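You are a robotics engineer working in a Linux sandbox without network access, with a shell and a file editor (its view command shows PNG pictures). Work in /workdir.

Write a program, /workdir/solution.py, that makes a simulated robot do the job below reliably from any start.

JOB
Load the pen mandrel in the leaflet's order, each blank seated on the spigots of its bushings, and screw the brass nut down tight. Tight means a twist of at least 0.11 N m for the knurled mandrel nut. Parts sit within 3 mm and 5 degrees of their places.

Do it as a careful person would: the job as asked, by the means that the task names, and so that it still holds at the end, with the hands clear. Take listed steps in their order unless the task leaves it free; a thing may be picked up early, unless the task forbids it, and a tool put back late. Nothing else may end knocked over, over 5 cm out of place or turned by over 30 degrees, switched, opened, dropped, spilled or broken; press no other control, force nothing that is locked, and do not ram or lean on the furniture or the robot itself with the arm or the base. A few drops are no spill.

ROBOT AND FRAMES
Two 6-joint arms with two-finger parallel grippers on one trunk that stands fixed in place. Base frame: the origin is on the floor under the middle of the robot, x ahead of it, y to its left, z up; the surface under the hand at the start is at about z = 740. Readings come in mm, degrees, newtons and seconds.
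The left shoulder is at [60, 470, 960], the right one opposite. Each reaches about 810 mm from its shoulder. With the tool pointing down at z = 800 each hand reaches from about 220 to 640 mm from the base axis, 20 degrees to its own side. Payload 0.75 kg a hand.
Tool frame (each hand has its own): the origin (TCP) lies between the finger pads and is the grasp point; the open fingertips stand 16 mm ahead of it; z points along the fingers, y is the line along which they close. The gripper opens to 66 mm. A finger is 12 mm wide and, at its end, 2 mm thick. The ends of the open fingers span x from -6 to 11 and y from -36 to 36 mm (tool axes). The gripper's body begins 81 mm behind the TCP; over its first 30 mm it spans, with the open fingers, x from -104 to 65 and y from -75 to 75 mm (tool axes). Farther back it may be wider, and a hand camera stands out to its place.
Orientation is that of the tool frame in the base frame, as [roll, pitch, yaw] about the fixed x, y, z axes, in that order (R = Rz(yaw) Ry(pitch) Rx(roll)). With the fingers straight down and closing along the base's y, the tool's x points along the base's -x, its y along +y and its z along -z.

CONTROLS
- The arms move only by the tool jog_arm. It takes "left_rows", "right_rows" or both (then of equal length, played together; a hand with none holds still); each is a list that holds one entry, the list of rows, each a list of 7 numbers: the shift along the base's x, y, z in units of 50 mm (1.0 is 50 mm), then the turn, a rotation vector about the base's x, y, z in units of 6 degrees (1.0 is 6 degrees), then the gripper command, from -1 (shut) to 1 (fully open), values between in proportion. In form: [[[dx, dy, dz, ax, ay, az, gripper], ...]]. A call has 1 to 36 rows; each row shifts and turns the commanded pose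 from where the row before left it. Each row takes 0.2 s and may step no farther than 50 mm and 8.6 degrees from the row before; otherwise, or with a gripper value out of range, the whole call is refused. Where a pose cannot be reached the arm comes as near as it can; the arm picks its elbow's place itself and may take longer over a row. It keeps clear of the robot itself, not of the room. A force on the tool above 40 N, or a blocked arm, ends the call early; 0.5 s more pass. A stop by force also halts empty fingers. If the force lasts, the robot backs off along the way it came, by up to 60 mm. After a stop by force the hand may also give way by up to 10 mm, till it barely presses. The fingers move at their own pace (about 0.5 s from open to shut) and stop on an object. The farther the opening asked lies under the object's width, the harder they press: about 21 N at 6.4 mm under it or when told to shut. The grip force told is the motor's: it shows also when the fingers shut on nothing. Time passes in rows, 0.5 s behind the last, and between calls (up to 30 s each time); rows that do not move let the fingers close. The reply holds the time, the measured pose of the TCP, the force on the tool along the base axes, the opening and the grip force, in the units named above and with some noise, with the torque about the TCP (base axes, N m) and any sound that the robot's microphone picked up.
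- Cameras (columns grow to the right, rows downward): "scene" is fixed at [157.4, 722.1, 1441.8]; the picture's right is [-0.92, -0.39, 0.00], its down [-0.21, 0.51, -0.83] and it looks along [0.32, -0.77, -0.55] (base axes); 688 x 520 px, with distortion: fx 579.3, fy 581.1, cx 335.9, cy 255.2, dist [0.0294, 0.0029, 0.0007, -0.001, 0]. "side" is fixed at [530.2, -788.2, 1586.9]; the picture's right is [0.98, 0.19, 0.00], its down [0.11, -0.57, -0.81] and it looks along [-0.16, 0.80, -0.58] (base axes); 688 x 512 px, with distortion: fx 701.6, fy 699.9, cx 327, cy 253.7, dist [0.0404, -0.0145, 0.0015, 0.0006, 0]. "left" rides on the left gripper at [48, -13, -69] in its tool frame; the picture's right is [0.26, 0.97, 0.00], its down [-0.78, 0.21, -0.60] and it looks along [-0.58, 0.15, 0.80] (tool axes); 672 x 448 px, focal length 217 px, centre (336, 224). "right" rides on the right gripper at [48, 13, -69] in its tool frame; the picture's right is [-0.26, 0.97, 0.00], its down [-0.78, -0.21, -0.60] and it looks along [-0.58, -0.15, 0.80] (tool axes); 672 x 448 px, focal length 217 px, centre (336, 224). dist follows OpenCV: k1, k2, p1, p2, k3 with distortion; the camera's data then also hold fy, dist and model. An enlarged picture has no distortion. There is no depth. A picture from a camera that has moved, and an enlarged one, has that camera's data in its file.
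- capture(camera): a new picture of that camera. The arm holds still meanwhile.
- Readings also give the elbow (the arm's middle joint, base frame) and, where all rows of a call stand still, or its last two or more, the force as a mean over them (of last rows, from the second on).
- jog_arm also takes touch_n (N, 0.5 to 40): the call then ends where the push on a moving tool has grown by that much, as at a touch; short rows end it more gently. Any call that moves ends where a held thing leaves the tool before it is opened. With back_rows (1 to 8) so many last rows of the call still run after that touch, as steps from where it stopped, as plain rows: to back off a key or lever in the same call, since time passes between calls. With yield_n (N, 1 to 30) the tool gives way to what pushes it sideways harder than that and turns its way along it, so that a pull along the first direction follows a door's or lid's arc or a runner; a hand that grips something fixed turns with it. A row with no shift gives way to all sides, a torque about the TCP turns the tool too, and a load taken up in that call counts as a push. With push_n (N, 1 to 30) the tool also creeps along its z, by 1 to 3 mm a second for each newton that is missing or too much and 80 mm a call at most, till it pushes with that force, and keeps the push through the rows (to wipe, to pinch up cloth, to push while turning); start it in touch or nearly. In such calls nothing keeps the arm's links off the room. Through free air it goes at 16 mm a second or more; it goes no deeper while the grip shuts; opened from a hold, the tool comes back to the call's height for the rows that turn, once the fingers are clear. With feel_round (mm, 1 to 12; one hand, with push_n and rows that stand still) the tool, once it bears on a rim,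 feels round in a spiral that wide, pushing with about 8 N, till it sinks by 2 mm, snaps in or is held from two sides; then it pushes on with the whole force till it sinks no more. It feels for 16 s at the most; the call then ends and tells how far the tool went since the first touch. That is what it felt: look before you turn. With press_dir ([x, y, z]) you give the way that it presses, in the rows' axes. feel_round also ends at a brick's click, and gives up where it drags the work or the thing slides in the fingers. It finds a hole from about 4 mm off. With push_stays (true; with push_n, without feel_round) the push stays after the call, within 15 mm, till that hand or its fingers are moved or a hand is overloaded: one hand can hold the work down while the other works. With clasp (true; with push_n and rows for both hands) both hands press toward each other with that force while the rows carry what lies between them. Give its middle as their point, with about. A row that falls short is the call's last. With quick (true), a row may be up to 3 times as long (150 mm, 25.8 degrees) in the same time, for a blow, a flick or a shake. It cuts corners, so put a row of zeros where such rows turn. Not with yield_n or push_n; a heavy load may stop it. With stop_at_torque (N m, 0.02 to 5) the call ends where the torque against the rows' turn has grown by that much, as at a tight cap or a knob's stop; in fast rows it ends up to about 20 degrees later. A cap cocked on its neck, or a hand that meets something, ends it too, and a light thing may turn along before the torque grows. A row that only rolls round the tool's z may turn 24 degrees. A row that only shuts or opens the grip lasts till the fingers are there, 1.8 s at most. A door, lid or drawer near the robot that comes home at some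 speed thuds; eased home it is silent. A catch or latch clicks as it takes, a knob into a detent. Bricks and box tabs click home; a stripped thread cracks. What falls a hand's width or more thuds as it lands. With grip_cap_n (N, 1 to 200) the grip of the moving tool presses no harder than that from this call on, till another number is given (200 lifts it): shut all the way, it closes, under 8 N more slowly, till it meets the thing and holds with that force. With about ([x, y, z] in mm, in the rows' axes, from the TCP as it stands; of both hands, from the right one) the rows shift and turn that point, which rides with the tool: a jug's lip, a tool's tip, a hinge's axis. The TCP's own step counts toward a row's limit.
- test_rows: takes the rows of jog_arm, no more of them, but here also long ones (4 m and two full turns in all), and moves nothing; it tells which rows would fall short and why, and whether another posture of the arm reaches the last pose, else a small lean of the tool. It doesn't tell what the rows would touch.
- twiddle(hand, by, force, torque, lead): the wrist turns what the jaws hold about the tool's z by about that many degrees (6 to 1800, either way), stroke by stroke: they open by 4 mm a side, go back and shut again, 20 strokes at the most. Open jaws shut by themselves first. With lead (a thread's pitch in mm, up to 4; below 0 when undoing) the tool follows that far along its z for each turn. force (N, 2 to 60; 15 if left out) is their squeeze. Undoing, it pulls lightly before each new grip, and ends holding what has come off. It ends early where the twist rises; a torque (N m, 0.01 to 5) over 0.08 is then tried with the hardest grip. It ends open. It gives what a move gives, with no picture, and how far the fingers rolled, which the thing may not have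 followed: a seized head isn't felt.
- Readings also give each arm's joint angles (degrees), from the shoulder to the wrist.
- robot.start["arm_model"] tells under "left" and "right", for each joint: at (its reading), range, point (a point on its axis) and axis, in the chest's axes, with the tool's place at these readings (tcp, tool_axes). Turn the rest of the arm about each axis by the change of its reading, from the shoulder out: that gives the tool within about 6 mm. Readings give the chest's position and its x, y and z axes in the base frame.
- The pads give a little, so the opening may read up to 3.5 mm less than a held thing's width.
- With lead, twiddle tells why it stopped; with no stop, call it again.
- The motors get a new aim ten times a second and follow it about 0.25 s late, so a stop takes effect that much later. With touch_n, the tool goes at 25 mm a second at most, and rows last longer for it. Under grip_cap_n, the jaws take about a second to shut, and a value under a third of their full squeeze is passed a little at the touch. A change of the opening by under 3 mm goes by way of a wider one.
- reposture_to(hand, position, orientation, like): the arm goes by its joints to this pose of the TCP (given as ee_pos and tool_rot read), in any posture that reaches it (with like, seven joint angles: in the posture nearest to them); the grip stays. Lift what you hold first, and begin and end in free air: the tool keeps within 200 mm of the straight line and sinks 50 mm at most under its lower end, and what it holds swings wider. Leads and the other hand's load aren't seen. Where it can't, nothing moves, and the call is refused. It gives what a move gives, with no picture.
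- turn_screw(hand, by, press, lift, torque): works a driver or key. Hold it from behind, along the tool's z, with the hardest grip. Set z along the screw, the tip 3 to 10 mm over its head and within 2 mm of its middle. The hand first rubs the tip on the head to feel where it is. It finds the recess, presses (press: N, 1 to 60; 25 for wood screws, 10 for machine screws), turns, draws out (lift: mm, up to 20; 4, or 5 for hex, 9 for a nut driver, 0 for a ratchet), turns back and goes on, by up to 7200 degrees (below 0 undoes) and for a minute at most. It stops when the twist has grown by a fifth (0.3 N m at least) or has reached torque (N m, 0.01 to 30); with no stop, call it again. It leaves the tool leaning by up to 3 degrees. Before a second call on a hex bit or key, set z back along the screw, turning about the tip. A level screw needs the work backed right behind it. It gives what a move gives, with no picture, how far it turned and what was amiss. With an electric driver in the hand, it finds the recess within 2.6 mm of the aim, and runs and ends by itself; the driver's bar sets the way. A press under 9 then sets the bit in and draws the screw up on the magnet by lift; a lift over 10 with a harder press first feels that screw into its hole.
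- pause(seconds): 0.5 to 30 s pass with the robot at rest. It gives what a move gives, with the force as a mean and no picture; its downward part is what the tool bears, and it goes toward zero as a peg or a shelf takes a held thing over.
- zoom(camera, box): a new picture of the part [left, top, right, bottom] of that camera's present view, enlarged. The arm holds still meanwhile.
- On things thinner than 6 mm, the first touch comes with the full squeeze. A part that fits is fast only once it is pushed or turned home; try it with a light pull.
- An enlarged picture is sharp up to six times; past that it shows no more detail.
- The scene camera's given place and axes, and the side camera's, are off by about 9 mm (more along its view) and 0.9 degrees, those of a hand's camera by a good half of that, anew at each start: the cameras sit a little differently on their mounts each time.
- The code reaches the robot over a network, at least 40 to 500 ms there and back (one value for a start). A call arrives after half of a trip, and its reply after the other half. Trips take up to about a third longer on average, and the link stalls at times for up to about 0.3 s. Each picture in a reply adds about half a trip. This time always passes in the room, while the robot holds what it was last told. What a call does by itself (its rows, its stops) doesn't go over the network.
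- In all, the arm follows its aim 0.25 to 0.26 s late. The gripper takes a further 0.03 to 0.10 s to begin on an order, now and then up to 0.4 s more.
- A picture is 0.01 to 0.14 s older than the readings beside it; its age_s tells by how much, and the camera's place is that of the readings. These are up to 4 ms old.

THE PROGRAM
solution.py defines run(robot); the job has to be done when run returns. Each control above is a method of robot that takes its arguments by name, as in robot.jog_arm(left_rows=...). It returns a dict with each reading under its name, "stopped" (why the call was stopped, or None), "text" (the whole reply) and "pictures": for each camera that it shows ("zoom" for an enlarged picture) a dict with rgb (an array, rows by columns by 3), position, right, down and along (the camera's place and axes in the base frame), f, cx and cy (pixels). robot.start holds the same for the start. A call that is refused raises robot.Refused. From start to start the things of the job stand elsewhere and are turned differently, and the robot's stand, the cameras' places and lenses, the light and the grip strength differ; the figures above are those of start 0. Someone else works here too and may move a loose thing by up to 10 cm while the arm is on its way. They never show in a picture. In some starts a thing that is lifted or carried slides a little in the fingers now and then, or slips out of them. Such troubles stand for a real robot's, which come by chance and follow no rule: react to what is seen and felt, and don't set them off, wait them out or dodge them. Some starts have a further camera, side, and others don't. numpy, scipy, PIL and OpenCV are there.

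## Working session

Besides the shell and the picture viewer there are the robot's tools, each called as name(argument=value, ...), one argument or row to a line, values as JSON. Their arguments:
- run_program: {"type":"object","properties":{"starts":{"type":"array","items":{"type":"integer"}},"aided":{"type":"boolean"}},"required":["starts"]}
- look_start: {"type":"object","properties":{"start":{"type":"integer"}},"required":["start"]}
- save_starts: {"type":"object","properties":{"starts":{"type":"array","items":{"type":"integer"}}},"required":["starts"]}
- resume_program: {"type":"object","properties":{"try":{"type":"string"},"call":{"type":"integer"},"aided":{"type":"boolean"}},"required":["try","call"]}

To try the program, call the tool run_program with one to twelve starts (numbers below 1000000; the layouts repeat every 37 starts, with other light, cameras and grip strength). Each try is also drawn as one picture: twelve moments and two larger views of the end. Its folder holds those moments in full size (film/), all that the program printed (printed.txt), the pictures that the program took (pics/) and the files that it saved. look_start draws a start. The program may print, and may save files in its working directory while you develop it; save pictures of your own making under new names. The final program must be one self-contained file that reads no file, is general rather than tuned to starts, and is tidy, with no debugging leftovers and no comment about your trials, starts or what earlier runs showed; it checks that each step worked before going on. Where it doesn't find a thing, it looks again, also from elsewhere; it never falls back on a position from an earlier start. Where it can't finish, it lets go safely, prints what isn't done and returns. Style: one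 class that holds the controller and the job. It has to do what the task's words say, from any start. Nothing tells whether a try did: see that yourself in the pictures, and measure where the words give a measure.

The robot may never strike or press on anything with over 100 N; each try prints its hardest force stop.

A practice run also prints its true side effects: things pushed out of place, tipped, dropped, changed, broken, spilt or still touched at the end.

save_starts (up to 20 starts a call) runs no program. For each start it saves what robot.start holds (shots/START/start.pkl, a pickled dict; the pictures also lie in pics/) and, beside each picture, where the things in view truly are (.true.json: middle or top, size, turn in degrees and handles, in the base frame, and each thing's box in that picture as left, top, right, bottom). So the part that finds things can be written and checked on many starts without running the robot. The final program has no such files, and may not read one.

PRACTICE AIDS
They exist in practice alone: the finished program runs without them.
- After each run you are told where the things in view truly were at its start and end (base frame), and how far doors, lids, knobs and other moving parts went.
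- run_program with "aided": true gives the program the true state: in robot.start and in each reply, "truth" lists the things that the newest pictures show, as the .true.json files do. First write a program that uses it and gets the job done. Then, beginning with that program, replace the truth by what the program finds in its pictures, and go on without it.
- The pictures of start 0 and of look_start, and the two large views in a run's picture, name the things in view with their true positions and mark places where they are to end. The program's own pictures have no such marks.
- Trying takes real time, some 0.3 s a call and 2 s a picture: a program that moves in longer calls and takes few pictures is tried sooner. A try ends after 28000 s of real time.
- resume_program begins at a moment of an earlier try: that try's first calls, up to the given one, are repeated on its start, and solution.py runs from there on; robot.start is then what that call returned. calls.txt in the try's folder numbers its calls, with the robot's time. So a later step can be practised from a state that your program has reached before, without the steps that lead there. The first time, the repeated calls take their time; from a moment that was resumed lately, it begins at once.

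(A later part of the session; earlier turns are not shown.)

```bash
cd /workdir && ls && wc -l src/*.py sol.py && cat solution.py | head -20 && cat src/00_head.py src/05_init.py src/10_arm.py
```

```text
__pycache__
a.txt
alltruth.txt
b.txt
build.py
dev
m.png
m1.png
m2.png
m_scene0.png
m_scene1.png
m_scene2.png
m_scene3.png
pics
runs
shots
sol.py
solution.py
src
start0
truth_util.py
   150 src/00_head.py
    19 src/05_init.py
    68 src/10_arm.py
   123 src/20_move.py
   106 src/30_calib.py
   129 src/40_fit.py
    87 src/50_map.py
   105 src/60_room.py
   140 src/70_stock.py
   249 src/75_plan.py
   196 src/80_handle.py
   202 src/85_nut.py
  1574 sol.py
  3148 total
import sys; sys.path[:0]=['/workdir','/workdir/dev']
def run(robot):
    import exp20; exp20.main(robot)
"""Loads the pen mandrel in the leaflet's order and screws the brass nut down tight.

Lengths are in millimetres and angles in degrees. The hand cameras survey the table and calibrate the arms; each
part is found by fitting its outline to enlarged pictures, threaded on the rod by sight and checked in its seat.
"""
from itertools import product
from types import SimpleNamespace as Record

import cv2
import numpy as np
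from scipy import ndimage, optimize, spatial
from scipy.spatial.transform import Rotation

HANDS = ("left", "right")
SIDE = {"left": 1, "right": -1}
OTHER = {"left": "right", "right": "left"}
X, Y, Z = UPRIGHT = np.eye(3)

# The arm: upper arm with its offset, forearm, wrist to TCP; the joints' ranges; their friction at rest and moving.
UPPER, FOREARM, HAND = np.array([59.55, 0.0, 300.0]), 300.0, 199.7
TOOL_AXES = np.array([[0.0, 0, 1], [0, 1, 0], [-1, 0, 0]])
JOINT_RANGE = np.array([[-120, 120], [-90, 66], [34, 168], [-165, 165], [15, 119], [-165, 165]])
FRICTION, SLIDING = np.array([[0.43, 0.62, 0.52, 0.35, 0.25, 0.38], [0.38, 0.6, 0.44, 0.22, 0.15, 0.24]])

# The gripper in its tool frame: a finger as planes (y counted outward from its pad), the body as boxes.
FULL_OPEN = 66.0
PAD = np.array([2.0, 0.0, 10.0])
FINGER = np.array([[0, -1, -0.06, -1.0], [0, 0.94, 0.34, 7.5], [0, 1, 0, 26], [-0.92, 0, 0.4, 9.2],
                   [0.94, 0, 0.34, 12.5], [1, 0, 0, 31], [0, 0, 1, 16], [0, 0, -1, 75]])
BODY = np.array([[[-24, -78, -100], [20, 78, -72]], [[-38, -45, -160], [32, 45, -85]],
                 [[-104, -23, -145], [-35, 23, -93]], [[20, -27, -112], [66, 27, -68]]])
CORNERS = np.array([corner for box in BODY for corner in product(*box.T)])
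STAND = np.array([167.0, 0.0, 985.0])  # the hands stay ahead of this x or above this z

# The table, the map of it, and the poses (x, y, z, heading, lean) from which the left hand surveys it.
TABLE = 740.0
MAP_CORNER, MAP_CELLS, CELL = np.array([150.0, -480.0]), (320, 480), 2.0
SURVEY = [(300, 340, 1030, 20, -10), (450, 330, 1020, -50, 0), (460, 200, 1020, 10, 10), (380, 170, 1010, -115, 0),
          (270, 220, 1060, 0, 30), (240, 90, 1010, 10, -5), (370, 40, 1015, -10, 15), (300, -20, 1010, -105, 20),
          (320, 150, 1010, -50, -15)]
PARK = (260, 460, 1110, 0, 0)

# The mandrel and the peg boards, with heights over the table.
PLATE, BOARD, PEGS = (70, 90, 8), (200, 60, 18), (-72, -24, 24, 72)
COLLAR_TOP, PEG_TOP, ROD_LENGTH, ROD_RADIUS, THREAD, PITCH = 30.0, 40.0, 171.0, 3.0, 11.0, 1.0


def turn(vector):
    """The matrix of a rotation vector."""
    return cv2.Rodrigues(np.radians(np.asarray(vector, float)))[0]


def turn_of(matrix):
    """The rotation vector of a matrix."""
    return np.degrees(Rotation.from_matrix(matrix).as_rotvec())


def norm(vectors):
    return np.linalg.norm(vectors, axis=-1)


def unit(vectors):
    return vectors / np.maximum(norm(vectors), 1e-9)[..., None]


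def angle(a, b):
    return np.degrees(np.arctan2(norm(np.cross(a, b)), np.sum(a * b, -1)))


def swing(a, b):
    """The shortest rotation that takes one direction to another."""
    return turn(unit(np.cross(a, b)) * angle(a, b))


def level(heading):
    """The level unit vector with this heading."""
    return np.array([np.cos(np.radians(heading)), np.sin(np.radians(heading)), 0.0])


def heading_of(vector):
    return np.degrees(np.arctan2(vector[1], vector[0]))


def attitude(heading, lean=0.0):
    """Tool axes with the fingers leaning from straight down toward the heading, the camera behind them."""
    return turn(Z * heading) @ turn(Y * (90 - lean)) @ TOOL_AXES


def cost_of(option):
    return option.cost


def solid(profile, bore=0.0, square=False, **facts):
    """A round or square solid with this profile of (radius, height) pairs, and the points of its edges."""
    profile = np.array(profile, float)
    low, high = profile[[0, -1], 1]
    mouths = [(bore + 0.5, low), (bore, low + 0.5), (bore, high - 0.5), (bore + 0.5, high)] if bore else []
    points, tangents = [], []
    for radius, height in mouths + ([] if square else list(profile)):
        spokes = np.array([level(heading) for heading in np.linspace(0, 360, int(radius * 6) + 8, endpoint=False)])
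        points.append(radius * spokes + height * Z)
        tangents.append(np.cross(Z, spokes))
    if square:
        corners = np.array([[-1, 1, 0], [1, 1, 0], [1, 1, 0], [-1, 1, 0]]) * profile[0, 0]
        corners[:, 2] = low, low, high, high
        for quarter, a, b in ((turn(Z * 90 * n), *corners[i:i + 2]) for n in range(4) for i in range(3)):
            points.append(np.linspace(a, b, int(norm(b - a)))[1:-1] @ quarter)
            tangents.append(np.tile(unit(b - a) @ quarter, (len(points[-1]), 1)))
    walls = [(r0, z0, z1) for (r0, z0), (r1, z1) in zip(profile, profile[1:]) if r0 == r1 and not square]
    return Record(profile=profile, bore=bore, square=square, walls=walls, low=low, high=high,
                  radius=profile[:, 0].max(), points=np.vstack(points), tangents=np.vstack(tangents), **facts)


# Each part: its colour, the stretch of its axis that is gripped, and the stretch that counts in the stack.
SHAPES = {
    "spacer": solid([(7.15, -7), (7.5, -6.65), (7.5, 6.65), (7.15, 7)], 3.3,
                    colour="grey", grip=(-7, 7), stack=(-7, 7), sided=False),
    "end bushing": solid([(7.4, -9), (7.8, -8.6), (7.8, 1.6), (7.4, 2), (4.8, 2), (4.8, 7.5), (4.2, 9)], 3.3,
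                         colour="grey", grip=(-9, 2), stack=(-9, 2), sided=True),
    "middle bushing": solid([(4.2, -12.5), (4.8, -11), (4.8, -5.5), (7.4, -5.5), (7.8, -5.1), (7.8, 5.1), (7.4, 5.5),
                             (4.8, 5.5), (4.8, 11), (4.2, 12.5)], 3.3,
                            colour="grey", grip=(-5.5, 5.5), stack=(-5.5, 5.5), sided=False),
    "purple blank": solid([(9.95, -26), (9.95, 26)], 5.2, True,
                          colour="purple", grip=(-26, 26), stack=(-26, 26), sided=False),
    "yellow blank": solid([(9.95, -22), (9.95, 22)], 5.2, True,
                          colour="yellow", grip=(-22, 22), stack=(-22, 22), sided=False),
    "washer": solid([(10.1, -2.5), (10.5, -2.1), (10.5, 2.1), (10.1, 2.5)], 3.3,
                    colour="grey", grip=(-2.5, 2.5), stack=(-2.5, 2.5), sided=False),
    "nut": solid([(7, -8), (7, -3), (11.9, -3), (11.9, 7.2), (11.4, 8)], 2.9,
                 colour="yellow", grip=(-3, 8), stack=(-8, 8), sided=True),
}
SIZE_GIVE = 0.01
ROD_FOOT = solid([(17, -20), (17, -9), (9, -9), (9, -0.4), (8.6, 0), (ROD_RADIUS, 0), (ROD_RADIUS, 40)])

UPTURNED_BUSHING = solid(SHAPES["end bushing"].profile[::-1] * [1, -1], 3.3, grip=(-2, 9), stack=(-2, 9), sided=True)

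# The leaflet's order from the collar up, each part shaped as it stands there.
ORDER = [(kind, SHAPES[kind]) for kind in ("spacer", "end bushing", "purple blank", "middle bushing", "yellow blank")]
ORDER += [("end bushing", UPTURNED_BUSHING)] + [(kind, SHAPES[kind]) for kind in ("spacer", "washer", "nut")]
LOADING_LEANS = (0, 8, 15, 22, 30, 35, 40, 50, 60, 70, 80)  # with these, the camera sees the rod under the part
ALL_LEANS = (*range(-140, -40, 10), -30, -15, *LOADING_LEANS, *range(90, 150, 10))
STEEPEST = 40  # leaning farther, the gripper's body would meet the table
APPROACH, HOVER, DRAG, SPIGOT = 50.0, 42.0, 18.0, 7.0
RELAY_COST, MOST_STEPS, MOST_TROUBLES = 2.5, 45, 12
NUT_GRIP, TIGHT = 10.5, 0.13  # the TCP's height over the nut's middle; the torque to reach, in N m


class MandrelLoader:
    """The controller of both arms and the job."""

    def __init__(self, robot):
        self.robot = robot
        self.reading = robot.start
        self.errors = {hand: np.zeros(12) for hand in HANDS}
        self.aim = {hand: self.joints(hand) for hand in HANDS}
        self.trim = {hand: np.zeros(6) for hand in HANDS}
        self.sagging = {hand: True for hand in HANDS}
        self.opening = {hand: FULL_OPEN for hand in HANDS}
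        self.creep = {hand: Record(moved=np.zeros(6), way=np.zeros(6), extra=np.zeros(6)) for hand in HANDS}
        self.held = {hand: None for hand in HANDS}
        self.loose, self.loaded, self.boards, self.surveys = [], [], [], []
        self.mandrel, self.relief = None, np.zeros(MAP_CELLS)
        self.clutter, self.off_table = np.zeros((0, 3)), np.zeros((0, 3))
        self.mounts = {}
        for hand in HANDS:
            view, (place, axes) = self.view_of(hand, robot.start["pictures"][hand]), self.read_pose(hand)
            self.mounts[hand] = Record(place=(view.place - place) @ axes, axes=axes.T @ view.axes,
                                       f=view.f, centre=view.centre, rgb=view.rgb)

    # ---------------------------------------------------------------- kinematics

    @staticmethod
    def shoulder(hand):
        return np.array([60.0, 470.0 * SIDE[hand], 960.0])

    def forward(self, hand, joints):
        """Place and axes of the tool for six joint angles (counted alike for both arms)."""
        base = turn(Z * joints[0])
        forearm = base @ turn(Y * (joints[1] + joints[2] - 90))
        wrist = self.shoulder(hand) + base @ turn(Y * joints[1]) @ UPPER + FOREARM * forearm[:, 0]
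        axes = forearm @ turn(X * joints[3]) @ turn(Y * joints[4]) @ turn(X * joints[5]) @ TOOL_AXES
        return wrist + HAND * axes[:, 2], axes

    def inverse(self, hand, place, axes, limits=JOINT_RANGE):
        """The joint angles of a pose, or None where it lies out of reach or beyond the limits."""
        wrist = place - HAND * axes[:, 2] - self.shoulder(hand)
        upper, bend = norm(UPPER), np.arctan2(UPPER[0], UPPER[2])
        cosine = (wrist @ wrist - upper ** 2 - FOREARM ** 2) / (2 * upper * FOREARM)
        if abs(cosine) > 1:
            return None
        elbow = np.arccos(cosine)
        lift = np.arctan2(norm(wrist[:2]), wrist[2]) - np.arctan2(FOREARM * np.sin(elbow), upper + FOREARM * cosine)
        arm = np.array([heading_of(wrist), np.degrees(lift - bend), np.degrees(elbow + bend)])
        m = (turn(Z * arm[0]) @ turn(Y * (arm[1] + arm[2] - 90))).T @ axes @ TOOL_AXES.T
        joints = np.r_[arm, np.degrees([np.arctan2(m[1, 0], -m[2, 0]), np.arccos(np.clip(m[0, 0], -1, 1)),
                                        np.arctan2(m[0, 1], m[0, 2])])]
        return joints if ((joints >= limits[:, 0]) & (joints <= limits[:, 1])).all() else None

    def jacobian(self, hand, joints, point):
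        """Shift of a point that rides on the tool, and the tool's turn, for one degree of each joint."""
        place, axes = self.forward(hand, joints)
        columns = []
        for step in np.eye(6) * 0.01:
            p, r = self.forward(hand, joints + step)
            columns.append(np.r_[p - place + (r - axes) @ point, turn_of(r @ axes.T)] / 0.01)
        return np.array(columns).T

    def read_joints(self, hand):
        joints = np.delete(self.reading[hand + "_joint angles"], 2)
        return joints * [-SIDE[hand], 1, 1, -SIDE[hand], 1, -SIDE[hand]]

    def read_pose(self, hand):
        axes = Rotation.from_euler("xyz", self.reading[hand + "_tool_rot"], degrees=True).as_matrix()
        return np.array(self.reading[hand + "_ee_pos"]), axes

    def corrected(self, hand, joints, place, axes, offsets):
        """Where a frame that is read to ride on the hand truly is, given the joints' offsets."""
        read_place, read_axes = self.forward(hand, joints)
        true_place, true_axes = self.forward(hand, joints + offsets)
        change = true_axes @ read_axes.T
        return true_place + change @ (place - read_place), change @ axes

    def pose(self, hand):
        """The true place and axes of the tool."""
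        return self.corrected(hand, self.read_joints(hand), *self.read_pose(hand), self.errors[hand][:6])

    def where(self, hand, point=PAD):
        """Where a point of the tool truly is."""
        place, axes = self.pose(hand)
        return place + axes @ point

    def joints(self, hand):
        """The true joint angles."""
        rough = self.read_joints(hand) + self.errors[hand][:6]
        fine = self.inverse(hand, *self.pose(hand), JOINT_RANGE + [-15, 15])
        return rough if fine is None or np.abs(fine - rough).max() > 0.5 else fine
```

```bash
cd /workdir && cat src/20_move.py src/30_calib.py
```

```text
    # ---------------------------------------------------------------- moving

    def call(self, name, **arguments):
        reply = getattr(self.robot, name)(**arguments)
        if "left_ee_pos" in reply:
            self.reading = reply
        return reply

    def sag(self, hand, joints):
        """How far the joints hang past their command; from its first stop on, the robot makes up for the weight."""
        upper, forearm = np.sin(np.radians([joints[1] + 11, joints[1] + joints[2]])) * self.sagging[hand]
        return self.trim[hand] + [0, 0.9 * upper + 0.65 * forearm, 0.4 * forearm, 0, 0, 0]

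    def command(self, hand, joints):
        """The pose to command for these true joint angles."""
        return self.forward(hand, joints - self.sag(hand, joints) - self.errors[hand][:6])

    def retrim(self, hand, change):
        """Takes note that the standing command means joint angles that differ so much from those assumed."""
        self.trim[hand], self.aim[hand] = self.trim[hand] + change, self.aim[hand] + change

    def rows_between(self, hand, start, goal, pace):
        """Rows that take the joints evenly from one set of true angles to another."""
        count = 1
        while True:
            poses = [self.command(hand, joints) for joints in np.linspace(start, goal, count + 1)]
            rows = np.array([[*((p1 - p0) / 50), *(turn_of(r1 @ r0.T) / 6)]
                             for (p0, r0), (p1, r1) in zip(poses, poses[1:])])
            excess = max(norm(rows[:, :3]).max() / 0.8, norm(rows[:, 3:]).max() / 1.35,
                         np.abs(goal - start).max() / count / 9) / pace
            if excess <= 1:
                return rows.tolist()
            count = int(count * excess) + 1

    def play(self, hand, path, pace=1.0, rest=0, **options):
        """Commands a path of true joint angles. Tells whether a torque ended it; any other stop is a trouble."""
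        rows = []
        for goal in path:
            rows += self.rows_between(hand, self.aim[hand], goal, pace)
            self.aim[hand] = goal
        rows += [[0.0] * 6] * rest
        grip = float(np.clip(2 * self.opening[hand] / FULL_OPEN - 1, -1, 1))
        for first in range(0, len(rows), 36):
            reply = self.call("jog_arm", **{hand + "_rows": [[row + [grip] for row in rows[first:first + 36]]]},
                              **options)
            if reply["stopped"] or "out of reach" in reply["text"]:
                self.aim[hand], self.trim[hand] = self.joints(hand), np.zeros(6)
                self.sagging[hand] &= not reply["stopped"]
                if "torque grew" in reply["text"]:
                    return True
                raise RuntimeError(f"the {hand} arm stopped: {reply['stopped'] or 'out of reach'}")
        return False

    def set_opening(self, hand, width, **options):
        self.opening[hand] = min(width, FULL_OPEN)
        self.play(hand, [], rest=1, **options)
        return self.reading[hand + "_width"]

    def take_up_slack(self, hand):
        """In free air each joint rests within its friction band of the command: keeps the known command there."""
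        lag = self.aim[hand] - self.joints(hand)
        self.retrim(hand, np.clip(lag, -FRICTION, FRICTION) - lag)

    def rise(self, hand, height):
        """Moves the hand straight up by so much (or down), as far as the arm reaches."""
        self.take_up_slack(hand)
        (place, axes), path = self.forward(hand, self.aim[hand]), []
        for share in np.linspace(0, 1, int(abs(height) / 15) + 2)[1:]:
            joints = self.inverse(hand, place + share * height * Z, axes, JOINT_RANGE + [-5, 5])
            if joints is None:
                break
            path.append(joints)
        self.play(hand, path)
        self.take_up_slack(hand)

    def nudge(self, hand, point, target, axes, care=1.0):
        """One short step of a point of the tool to a target, made against the joints' friction.

        A big joint jumps when it breaks loose, so the more care is asked, the more the wrist does in its stead.
        """
        joints, creep = self.joints(hand), self.creep[hand]
        weights = np.array([2.0, 2.0, 1.0, 1.0, 1.0, 0.5])
        slopes = self.jacobian(hand, joints, point) * weights[:, None]
        miss = np.r_[target - self.where(hand, point), turn_of(axes @ self.pose(hand)[1].T)] * weights
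        options = []
        for used in product((False, True), repeat=3):
            columns = slopes * np.r_[used, 1, 1, 1]
            step = np.linalg.solve(columns.T @ columns + 0.3 * np.eye(6), columns.T @ miss)
            jumps = np.where(step * creep.moved > 0.02, 0.08, 0.22)[:3] * used * norm(slopes.T)[:3]
            options.append((np.sum((miss - slopes @ step) ** 2) + care * np.sum(jumps ** 2), step))
        step = min(options, key=lambda option: option[0])[1]
        way = np.sign(step) * (np.abs(step) > 0.07)
        creep.extra *= way == creep.way
        resting = np.clip(self.aim[hand] - joints, -0.4 * FRICTION, 0.4 * FRICTION)
        lead = way * (np.maximum(np.abs(step) + SLIDING, FRICTION) + creep.extra)
        self.play(hand, [joints + np.where(way == 0, resting, lead)])
        after = self.joints(hand)
        creep.moved, creep.way = after - joints, way
        going = creep.moved * way > np.maximum(0.1, 0.5 * np.abs(step))
        straining = norm(self.reading[hand + "_ft_force"]) > 20
        self.retrim(hand, -0.3 * self.trim[hand] if straining else going * 0.6 * (after + way * SLIDING - self.aim[hand]))
        creep.extra = ~going * np.minimum(creep.extra + 0.3 * FRICTION, 2 * FRICTION)

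    def land(self, hand, point, target, axes):
        """Lowers a point of the tool gently until it is near a target or bears. Returns how far short it is."""
        return self.glide(hand, point, target, axes, step=2, within=2, patience=4)

    def glide(self, hand, point, target, axes, step=3.0, within=0.7, patience=7):
        """Takes a point of the tool up or down to a target in short steps. Returns how far short it was stopped."""
        way, stalled = np.sign(target[2] - self.where(hand, point)[2]), 0
        for _ in range(int(abs(target[2] - self.where(hand, point)[2]) / step) + 5 + patience):
            place = self.where(hand, point)
            miss = target - place
            there = way * miss[2] < max(within, 1)
            if there and norm(miss[:2]) < within or stalled >= patience:
                break
            within += 0.1 * there
            aside = miss[:2] * 6 / max(norm(miss[:2]), 6)
            rise = np.clip(miss[2] if abs(miss[2]) < 2 else 0.7 * miss[2], -step, step)
            self.nudge(hand, point, place + np.r_[aside, rise], axes, 1.0 if abs(miss[2]) < 2.5 * step else 0.1)
            stalled = (stalled + 1) * (way * miss[2] > 1.5 and way * (self.where(hand, point) - place)[2] < 0.4)
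        return way * (target[2] - self.where(hand, point)[2])

    # ---------------------------------------------------------------- cameras

    def view_of(self, hand, picture):
        """A hand camera's picture with its true place and axes."""
        left, _, right = np.linalg.svd(np.stack([picture["right"], picture["down"], picture["along"]], 1))
        view = Record(hand=hand, rgb=np.asarray(picture["rgb"]), f=picture["f"], joints=self.read_joints(hand),
                      centre=np.array([picture["cx"], picture["cy"]]) - 0.5, read_pose=self.read_pose(hand),
                      read=(np.array(picture["position"], float), left @ right), width=self.reading[hand + "_width"])
        return self.place_view(view)

    def place_view(self, view):
        errors = self.errors[view.hand]
        view.place, view.axes = self.camera_pose(view, errors)
        view.pose = self.corrected(view.hand, view.joints, *view.read_pose, errors[:6])
        return view

    def camera_pose(self, view, errors):
        place, axes = view.read
        tool = view.read_pose[1]
        return self.corrected(view.hand, view.joints, place + tool @ errors[6:9],
                              turn(tool @ errors[9:]) @ axes, errors[:6])

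    def capture(self, hand):
        return self.view_of(hand, self.call("capture", camera=hand)["pictures"][hand])

    def camera_at(self, hand, place, axes, width=FULL_OPEN):
        """The hand's camera with the tool at this true pose, without a picture."""
        mount, errors = self.mounts[hand], self.errors[hand]
        return Record(place=place + axes @ (mount.place + errors[6:9]), axes=axes @ turn(errors[9:]) @ mount.axes,
                      f=mount.f, centre=mount.centre, rgb=mount.rgb, pose=(place, axes), width=width)

    def zoom(self, hand, point, span):
        """An enlarged picture that shows about this many millimetres around a point."""
        camera = self.camera_at(hand, *self.pose(hand))
        size = 2 * camera.centre + 1
        spread = self.project(camera, point + span / 2 * np.r_[np.eye(3), -np.eye(3)])
        half = size / 2 * np.clip(np.max(np.ptp(spread, axis=0) / size), 1 / 6, 0.9)
        middle = np.clip(self.project(camera, point) + 0.5, half, size - half)
        box = [float(edge) for edge in np.r_[middle - half, middle + half]]
        return self.view_of(hand, self.call("zoom", camera=hand, box=box)["pictures"]["zoom"])

    @staticmethod
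    def project(view, points):
        local = (points - view.place) @ view.axes
        return view.centre + view.f * local[..., :2] / np.maximum(local[..., 2:], 1.0)

    @staticmethod
    def rays(view, pixels):
        flat = (np.asarray(pixels, float) - view.centre) / view.f
        return unit(np.concatenate([flat, np.ones_like(flat[..., :1])], -1)) @ view.axes.T

    # ---------------------------------------------------------------- self-calibration

    def match_features(self, views):
        """Pairs of rays (in camera axes) that show the same feature in two views."""
        sift, features, pairs = cv2.SIFT_create(700, contrastThreshold=0.012, enable_precise_upscale=True), [], []
        for view in views:
            grey = cv2.cvtColor(view.rgb, cv2.COLOR_RGB2GRAY)
            grey = np.clip(grey * (200 / np.percentile(grey, 97)), 0, 255).astype(np.uint8)
            away_from_fingers = cv2.erode((cv2.blur(grey, (5, 5)) > 45).astype(np.uint8), np.ones((5, 5)))
            points, codes = sift.detectAndCompute(grey, away_from_fingers)
            features.append((self.rays(view, [point.pt for point in points]), unit(np.sqrt(codes))))
        for i, first in enumerate(views):
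            for j, second in enumerate(views[:i]):
                (a, codes_a), (b, codes_b) = features[i], features[j]
                likeness = codes_a @ codes_b.T
                likeness[np.abs(unit(np.cross(second.place - first.place, a)) @ b.T) > 0.16] = 0
                best = likeness.argmax(1)
                top = -np.partition(-likeness, 1, axis=1)[:, :2]
                good = (1 - top[:, 0] < 0.55 * (1 - top[:, 1])) & (likeness.argmax(0)[best] == np.arange(len(a)))
                a, b = a[good] @ first.axes, b[best[good]] @ second.axes
                if len(a) < 15 or norm(second.place - first.place) < 30:
                    continue
                _, fits = cv2.findEssentialMat(a[:, :2] / a[:, 2:], b[:, :2] / b[:, 2:], np.eye(3),
                                               cv2.RANSAC, 0.99, 0.004)
                if fits is not None and fits.sum() >= 12:
                    fits = fits[:, 0] > 0
                    pairs.append(np.c_[np.tile([i, j], (fits.sum(), 1)), a[fits], b[fits]][:60])
        return np.concatenate(pairs)

    def calibrate(self, views):
        """Finds the joints' offsets and the cameras' mounts that make the rays to shared features meet."""
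        pairs = self.match_features(views)
        i, j = pairs[:, :2].astype(int).T
        spread = np.tile([0.5, 0.4, 0.5, 1.5, 1.5, 2.0, 6, 6, 8, 0.6, 0.6, 0.6], 2)

        def misses(errors):
            poses = [self.camera_pose(v, errors[:12] if v.hand == "left" else errors[12:]) for v in views]
            places, axes = (np.array(column) for column in zip(*poses))
            a, b = np.einsum("nij,nj->ni", axes[i], pairs[:, 2:5]), np.einsum("nij,nj->ni", axes[j], pairs[:, 5:])
            base = unit(places[j] - places[i])
            return (np.cross(a, b) * base).sum(1) / np.hypot(norm(np.cross(a, base)), norm(np.cross(b, base)))

        errors = np.zeros(24)
        for scale in (0.03, 0.015, 0.008, 0.004, 0.002, 0.0015, 0.0015):
            miss = misses(errors)
            slopes = np.stack([misses(errors + step) - miss for step in np.eye(24) * 0.01], 1) / 0.01
            weighted = slopes.T / (scale ** 2 + miss ** 2) / 20
            errors -= np.linalg.solve(weighted @ slopes + np.diag(spread ** -2), weighted @ miss + errors / spread ** 2)
        for hand, found in zip(HANDS, errors.reshape(2, 12)):
            self.aim[hand] = self.aim[hand] + found[:6] - self.errors[hand][:6]
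            self.errors[hand] = found
        for view in views:
            self.place_view(view)
        return np.degrees(np.median(np.abs(misses(errors))))
```

```bash
cd /workdir && cat src/40_fit.py src/50_map.py src/60_room.py
```

```text
    # ---------------------------------------------------------------- fitting outlines

    @staticmethod
    def behind_fingers(view, points, margin=0.7):
        """Which of these points the hand's own fingers hide from its camera."""
        place, axes = view.pose
        hidden = np.zeros(points.shape[:-1], bool)
        for side in (-1, 1):
            far, near = ((((p - place) @ axes) * [1, side, 1] - Y * view.width / 2) @ FINGER[:, :3].T
                         - FINGER[:, 3] - margin for p in (points, view.place))
            crossing = far / (far - near + 1e-9)
            enters = np.where(far > 0, np.where(near > 0, 9, crossing), 0).max(-1)
            hidden |= enters < np.where((far <= 0) & (near > 0), crossing, 1).min(-1)
        return hidden

    @staticmethod
    def inside(shape, points):
        radial, heights = norm(points[..., :2]), points[..., 2]
        reach = np.abs(points[..., :2]).max(-1) if shape.square else radial
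        outer = np.minimum(*(np.interp(heights + d, *shape.profile.T[::-1], 0, 0) for d in (-0.1, 0.1)))
        bore = shape.bore + np.clip(np.abs(heights) - shape.high + 0.5, 0, 0.5) if shape.bore else -1
        return (reach < outer - 0.1) & (radial > bore + 0.05)

    def outline(self, shape, place, axes, view):
        """The edges of a solid that a view shows: points in the room, their pixels and the edges' normals there."""
        eye = (view.place - place) @ axes
        points, tangents = [shape.points], [shape.tangents]
        for (radius, low, high), side in product(shape.walls, (-1, 1)):
            heights = np.linspace(low, high, min(int(high - low) * 2 + 3, 60))[1:-1, None]
            spoke = level(heading_of(eye) + side * np.degrees(np.arccos(min(radius / norm(eye[:2]), 1))))
            points.append(radius * spoke + heights * Z)
            tangents.append(np.tile(Z, (len(heights), 1)))
        points, tangents = np.vstack(points), np.vstack(tangents)
        sight = points[:, None] + unit(eye - points)[:, None] * np.geomspace(0.4, 40, 14)[:, None]
        world = place + points @ axes.T
        pixels = self.project(view, world)
        seen = ~self.inside(shape, sight).any(1) & ~self.behind_fingers(view, world) & self.framed(view, pixels)
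        along = unit(self.project(view, world[seen] + 0.1 * tangents[seen] @ axes.T) - pixels[seen])
        return world[seen], pixels[seen], along[:, ::-1] * [-1, 1]

    @staticmethod
    def framed(view, pixels, margin=2):
        return ((pixels > margin) & (pixels < np.array(view.rgb.shape[1::-1]) - margin)).all(-1)

    @staticmethod
    def edges(view):
        """Strength and doubled direction of the edges in a picture, evened out against their surroundings."""
        if not hasattr(view, "edges"):
            image = cv2.GaussianBlur(np.log(view.rgb.astype(np.float32) + 15), (0, 0), 1.0)
            gx, gy = cv2.Sobel(image, -1, 1, 0), cv2.Sobel(image, -1, 0, 1)
            xx, yy, xy = (gx * gx).sum(2), (gy * gy).sum(2), (gx * gy).sum(2)
            scale = 0.5 * (xx + yy) + cv2.GaussianBlur(xx + yy, (0, 0), 2.5) + 8 * np.median(xx + yy) + 1e-6
            view.edges = np.dstack([xx - yy, 2 * xy]) / scale[..., None]
            view.soft_edges = cv2.GaussianBlur(view.edges, (0, 0), 2)
        return view.edges

    @staticmethod
    def sample(image, pixels):
        return cv2.remap(image, pixels.astype(np.float32), None, cv2.INTER_LINEAR)

    def response(self, edges, pixels, normals):
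        """How well the edges at these pixels (rows of them, one column for each normal) agree with the normals."""
        doubled = np.c_[normals[:, 0] ** 2 - normals[:, 1] ** 2, 2 * normals[:, 0] * normals[:, 1]]
        return (self.sample(edges, pixels) * doubled).sum(2)

    def spots(self, shape, place, axes, view, reach, count):
        """Searches this far round a place for where the outline agrees best with a view: (score, place) pairs."""
        self.edges(view)
        distance, found = norm(place - view.place), [(0.0, place)]
        step = 4 * distance ** 2 / view.f / max(shape.radius, shape.high, 5)
        span = int(reach * view.f / distance / 3) + 1
        shifts = np.mgrid[-span:span + 1, -span:span + 1].reshape(2, -1).T * 3
        for depth in np.arange(-int(reach / step), int(reach / step) + 1) * step:
            start = place + depth * unit(place - view.place)
            _, pixels, normals = self.outline(shape, start, axes, view)
            if len(pixels) > 20:
                scores = self.response(view.soft_edges, pixels[::2] + shifts[:, None], normals[::2]).mean(1)
                peaks = scores == ndimage.maximum_filter(scores.reshape(2 * span + 1, -1), 5).ravel()
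                rays = self.rays(view, self.project(view, start) + shifts[peaks])
                found += zip(scores[peaks], view.place + (distance + depth) * rays)
        return sorted(found, key=lambda spot: -spot[0])[:count]

    def fit(self, shape, places, axes, views, tilt=0.01, shift=8.0, prior=None):
        """Draws a solid's outline from where each view shows it onto the nearest edges.

        It may turn, and shift from the prior place, by about so much; its size and each view's aim may be a little off.
        """
        across = [UPRIGHT * 1.01 - np.outer(*[unit(p - view.place)] * 2) for p, view in zip(places, views)]
        place = np.linalg.solve(sum(across), sum(a @ p for a, p in zip(across, places)))
        aims = [self.project(view, p) - self.project(view, place) for p, view in zip(places, views)]
        moved = np.r_[np.zeros(3) if prior is None else place - prior, np.zeros(4), np.ravel(aims)]
        give = np.repeat([0.003 * view.f if len(views) > 1 else 0.01 for view in views], 2)
        stiffness = np.diag(np.r_[np.broadcast_to(shift, 3), np.broadcast_to(tilt, 3), SIZE_GIVE, give] ** -2.0)
        for width in (5, 4, 3, 3, 2, 2, 1.5, 1.5, 1, 1, 1):
            normal, pull, scores = stiffness.copy(), -stiffness @ moved, np.zeros(len(views))
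            offsets = np.linspace(-2.5, 2.5, 21) * width
            for i, view in enumerate(views):
                world, pixels, normals = self.outline(shape, place, axes, view)
                if len(pixels) < 20:
                    continue
                spokes, own = world - place, slice(7 + 2 * i, 9 + 2 * i)
                drawn = self.project(view, world + moved[6] * spokes) + moved[own]
                found = self.response(self.edges(view), drawn + offsets[:, None, None] * normals, normals)
                weights = np.maximum(found, 0) ** 4 * np.exp(-0.5 * (offsets[:, None] / width) ** 2)
                total = weights.sum(0) + 1e-9
                slopes = np.zeros((len(moved), len(pixels)))
                slopes[own] = normals.T
                for row, motion in enumerate([*UPRIGHT, *(np.cross(np.radians(a), spokes) for a in UPRIGHT), spokes]):
                    slopes[row] = ((self.project(view, world + 0.01 * motion) - pixels) * normals).sum(1) / 0.01
                weighted = slopes * total / (total + 0.1) / (2 * width) ** 2
                normal += weighted @ slopes.T
                pull += weighted @ (offsets @ weights / total)
                scores[i] = found[10].mean() * self.framed(view, self.project(view, place))
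            step = 1.3 * np.linalg.solve(normal, pull)
            moved, place, axes = moved + step, place + step[:3], turn(step[3:6]) @ axes
        return Record(shape=shape, place=place, axes=axes, score=scores.mean(), size=moved[6])

    def find(self, shape, place, postures, views, reach, keep=1, peaks=1, **options):
        """Spots a solid near a place in each of these postures, fits the likeliest and returns the best.

        With a prior place, a fit counts for the less the farther it lies from there and from the first posture.
        """
        tries = [(spots, axes) for axes in postures
                 for spots in product(*(self.spots(shape, place, axes, view, reach, peaks) for view in views))]
        tries.sort(key=lambda entry: -sum(score for score, _ in entry[0]))
        fits = [self.fit(shape, [p for _, p in spots], axes, views, **options) for spots, axes in tries[:keep]]
        return max(fits, key=lambda found: found.score - 0.01 * ("prior" in options) * (
            norm(found.place - place) + 0.6 * angle(found.axes[:, 2], postures[0][:, 2])))

    # ---------------------------------------------------------------- mapping the table

    @staticmethod
    def ground(cells, height=TABLE):
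        """The points over these cells of the map."""
        cells = np.asarray(cells, float)
        return np.concatenate([MAP_CORNER + CELL * cells, np.broadcast_to(height, cells.shape[:-1])[..., None]], -1)

    def colours(self, view):
        """Layers of a wide picture: what is in sight at all, and which colour it has compared with the bare table."""
        logs = np.log(cv2.GaussianBlur(view.rgb.astype(np.float32), (0, 0), 0.6) + 8)
        tones = np.dstack([logs.mean(2), logs[..., 0] - logs[..., 1], logs[..., 1] - logs[..., 2]])
        rays = self.rays(view, np.stack(np.meshgrid(*(np.arange(1.5, n, 4) for n in logs.shape[1::-1])), -1))
        clear = (rays[..., 2] < -0.35) & ~self.behind_fingers(view, view.place + 200 * rays, 4)
        floor = view.place + rays * ((TABLE - view.place[2]) / np.minimum(rays[..., 2:], -0.1))
        samples = tones[1::4, 1::4][clear & (np.abs(floor[..., :2] - [430, 50]) < [130, 350]).all(-1)]
        bare = samples[norm((samples - np.median(samples, 0))[:, 1:]) < 0.12]
        bright, red, yellow = np.moveaxis(tones - np.median(bare, 0), 2, 0)
        warm = red + yellow
        seen = clear.repeat(4, 0).repeat(4, 1)
        layers = dict(seen=seen, bare=(warm < 0.07) & (red < 0.1) & (bright > -0.45),
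                      plate=np.clip(-warm / 0.1, 0, 1) * (bright < -0.1), purple=(red > 0.3) & (yellow < 0.1),
                      wood=(np.abs(red - 0.42) < 0.2) & (np.abs(yellow - 0.53) < 0.2),
                      yellow=(yellow > 0.6) & (yellow > 1.8 * red),
                      grey=((warm > 0.08) | (bright < -0.7)) & (red < 0.28) & (yellow < 0.33))
        return {name: (255 * layer * seen).astype(np.uint8) for name, layer in layers.items()}

    def votes(self, views, name, height):
        """For each cell at this height, the share of the views that see it in this colour."""
        total = np.zeros((*MAP_CELLS, 2), np.float32)
        for view in views:
            lens = np.array([[view.f, 0, view.centre[0]], [0, view.f, view.centre[1]], [0, 0, 1]])
            plane = np.c_[CELL * Y, CELL * X, np.r_[MAP_CORNER, height] - view.place]
            total += cv2.warpPerspective(cv2.merge([view.layers[name], view.layers["seen"]]),
                                         lens @ view.axes.T @ plane, MAP_CELLS[::-1],
                                         flags=cv2.INTER_LINEAR | cv2.WARP_INVERSE_MAP) / np.float32(255)
        return total[..., 0] / np.maximum(total[..., 1], 2.5), total[..., 1]

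    def rectangles(self, votes, size, count):
        """The best rectangles of this size in a map of votes."""
        along = np.mgrid[-56:57, -56:57].transpose(1, 2, 0) * CELL
        best, headings = np.full(MAP_CELLS, -1.0), np.zeros(MAP_CELLS)
        for heading in range(-90, 90, 2):
            out = (np.abs(along @ turn(Z * heading)[:2, :2]) - np.divide(size[:2], 2)).max(-1)
            inner, outer = np.clip(0.5 - out / CELL, 0, 1), (out > 0) & (out < 8)
            score = cv2.filter2D(votes, -1, inner / inner.sum() - 0.6 * outer / outer.sum())
            headings[score > best] = heading
            best = np.maximum(best, score)
        found = []
        for _ in range(count):
            cell = np.unravel_index(best.argmax(), MAP_CELLS)
            found.append(Record(place=self.ground(cell), axes=turn(Z * headings[cell]), size=size, score=best[cell]))
            offsets = (self.ground(np.stack(np.indices(MAP_CELLS), -1)) - found[-1].place) @ found[-1].axes
            best[(np.abs(offsets[..., :2]) < np.multiply(size[:2], 0.9)).all(-1)] = -1
        return found

    def blobs(self, views):
        """Small things of the parts' colours, the clearest first."""
        found = []
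        heights = TABLE + np.arange(6, 50, 4)
        for colour in ("purple", "yellow", "grey"):
            votes = np.array([self.votes(views, colour, height)[0] for height in heights])
            size = 1.8 if colour == "grey" else 3.0
            contrast = ndimage.gaussian_filter(votes, (0.5, size, size)) - 0.8 * ndimage.gaussian_filter(
                votes, (0.5, 3.5 * size, 3.5 * size))
            peaks = (contrast == ndimage.maximum_filter(contrast, (23, 13, 13))) & (contrast > 0.3)
            for layer, *cell in np.argwhere(peaks):
                found.append(Record(colour=colour, place=self.ground(cell, heights[layer]),
                                    strength=contrast[layer, cell[0], cell[1]]))
        return sorted(found, key=lambda blob: -blob.strength)

    def table_top(self, views):
        """Which cells of the map lie behind the table's front edge."""
        return np.maximum.accumulate(cv2.blur(self.votes(views, "bare", TABLE)[0], (5, 5)) > 0.6, axis=0)

    def heights(self, views):
        """A map of how high things may stand: space is free where a camera saw the bare table through it."""
        standing, heights = self.table_top(views), np.zeros(MAP_CELLS, np.float32)
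        for height in np.r_[6:60:6, 60:120:10, 120:280:20]:
            bare, seen = self.votes(views, "bare", TABLE + height)
            standing &= (bare < 0.1) & (seen > 1.5)
            heights[standing] = height + 6
        heights = cv2.morphologyEx(heights, cv2.MORPH_OPEN, np.ones((3, 3)))
        for row in range(1, len(heights)):
            heights[row] = np.minimum(heights[row], np.maximum(heights[row - 1], 40) + 2.5 * CELL)
        return heights

    # ---------------------------------------------------------------- keeping clear

    @staticmethod
    def skin(part):
        return part.place + part.shape.points[::4] @ part.axes.T

    @staticmethod
    def slab(thing):
        """Points on a rectangular thing, a little under its top."""
        grid = np.meshgrid(*(np.linspace(-n / 2, n / 2, n // 5 + 1) for n in thing.size[:2]), [thing.size[2] - 4])
        return thing.place + np.stack(grid, -1).reshape(-1, 3) @ thing.axes.T

    @staticmethod
    def post(foot, top, radius):
        ring = radius * np.array([level(heading) for heading in range(0, 360, 60)])
        return (np.linspace(foot, top, int(norm(top - foot) / 4) + 2)[:, None] + ring).reshape(-1, 3)

    def obstacles(self, around=None, without=None, rod=True):
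        """Points on all that stands on the table."""
        clouds = [self.clutter, *(self.skin(part) for part in self.loose + self.loaded if part is not without)]
        for board in self.boards:
            feet = [board.place + along * board.axes[:, 0] for along in PEGS]
            clouds += [self.slab(board), *(self.post(foot + BOARD[2] * Z, foot + PEG_TOP * Z, 3.5) for foot in feet
                                           if without is None or norm((without.place - foot)[:2]) > 9)]
        if self.mandrel:
            collar = self.mandrel.collar
            clouds += [self.slab(self.mandrel), collar + ROD_FOOT.points[::3]]
            clouds += [self.post(collar, self.mandrel.tip, ROD_RADIUS)] * rod
        cloud = np.vstack(clouds)
        return cloud if around is None else cloud[norm(cloud[:, :2] - around[:2]) < 260]

    def clearance(self, hand, joints, width, cloud, load=None):
        """The least gap between these points or the table and the arm, its fingers and what they hold."""
        place, axes = self.forward(hand, joints)
        local = (cloud - place) @ axes
        corners = place + CORNERS @ axes.T
        gaps = [40.0, corners[:, 2].min() - TABLE - 5, norm(np.maximum(corners - STAND, 0)[:, ::2]).min()]
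        near = local[norm(local + 60 * Z) < 170]
        if len(near):
            folded = np.c_[near[:, 0], np.abs(near[:, 1]) - width / 2, near[:, 2]]
            gaps.append((folded @ FINGER[:, :3].T - FINGER[:, 3]).max(1).min())
            gaps += [norm(near - np.clip(near, *box)).min() - 3 for box in BODY]
            if load:
                inside = (near - load.place) @ load.axes
                gaps.append(norm(inside - Z * np.clip(inside[:, 2:], load.shape.low, load.shape.high)).min()
                            - 1.2 * load.shape.radius)
        tall = cloud[cloud[:, 2] > TABLE + 70]
        wrist = place - HAND * axes[:, 2]
        elbow = self.shoulder(hand) + turn(Z * joints[0]) @ turn(Y * joints[1]) @ UPPER
        for end in (wrist + 50 * axes[:, 2], elbow) if len(tall) else ():
            shares = np.clip((tall - wrist) @ (end - wrist) / norm(end - wrist) ** 2, 0, 1)
            gaps.append(norm(tall - wrist - shares[:, None] * (end - wrist)).min() - 50)
        return min(gaps)

    def raised(self, hand, joints, height, inward):
        """The joints with the hand lifted to a height and drawn toward the shoulder, as far as that needs."""
        place, axes = self.forward(hand, joints)
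        toward = unit((self.shoulder(hand) - place) * [1, 1, 0])
        place[2] = max(place[2], height)
        for way in range(inward, 200, 20):
            found = self.inverse(hand, place + way * toward, axes, JOINT_RANGE + np.outer([0, 0, 0, 1, 1, 1], [-20, 20]))
            if found is not None and found[2] > JOINT_RANGE[2, 0] + 10:
                return np.clip(found, *JOINT_RANGE.T)
        return joints

    def travel(self, hand, goal):
        """Takes the arm to these joint angles by the first way that keeps well clear of everything."""
        if self.mandrel and SIDE[hand] * self.pose(OTHER[hand])[0][1] > 60 - PARK[1] and not self.held[OTHER[hand]]:
            self.park(OTHER[hand])
        self.follow(hand, goal)

    def follow(self, hand, goal):
        start, cloud, width = self.joints(hand), self.obstacles(), self.reading[hand + "_width"]
        ends = [(self.forward(hand, q)[0], self.clearance(hand, q, width, cloud, self.held[hand])) for q in (start, goal)]
        detours = [(0, 0), (880, 0), (1030, 0), (880, 60), (1050, 60), (1090, 120)]
        best = None
        for up, down in sorted(product(range(len(detours)), repeat=2), key=sum):
            path = [start, self.raised(hand, start, *detours[up]), self.raised(hand, goal, *detours[down]), goal]
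            spare = 0.0
            for joints in np.vstack([np.linspace(a, b, int(np.abs((b - a) / [2, 2, 2, 5, 5, 8]).max()) + 1,
                                                 endpoint=False) for a, b in zip(path, path[1:])]):
                place = self.forward(hand, joints)[0]
                wanted = min(22, *(gap - 2 + 0.15 * norm(place - end) for end, gap in ends))
                floor = min(TABLE + 90, *(end[2] - 5 for end, _ in ends))
                spare = min(spare, place[2] - floor, self.clearance(hand, joints, width, cloud, self.held[hand]) - wanted)
                if best and spare <= best[0]:
                    break
            if best is None or spare > best[0]:
                best = spare, path
            if spare == 0:
                break
        if best[0] < -12:
            raise RuntimeError(f"no clear way for the {hand} arm")
        self.retrim(hand, -self.trim[hand])
        self.play(hand, [joints for joints in best[1][1:3] for _ in range(2)] + [goal], rest=2)
        self.take_up_slack(hand)

    def station(self, hand, pose):
        """The joint angles of a survey or parking pose, mirrored for the right hand."""
        x, y, z, heading, lean = pose
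        return self.inverse(hand, np.array([x, y * SIDE[hand], z], float), attitude(heading * SIDE[hand], lean))

    def park(self, hand):
        self.follow(hand, self.station(hand, PARK))
```

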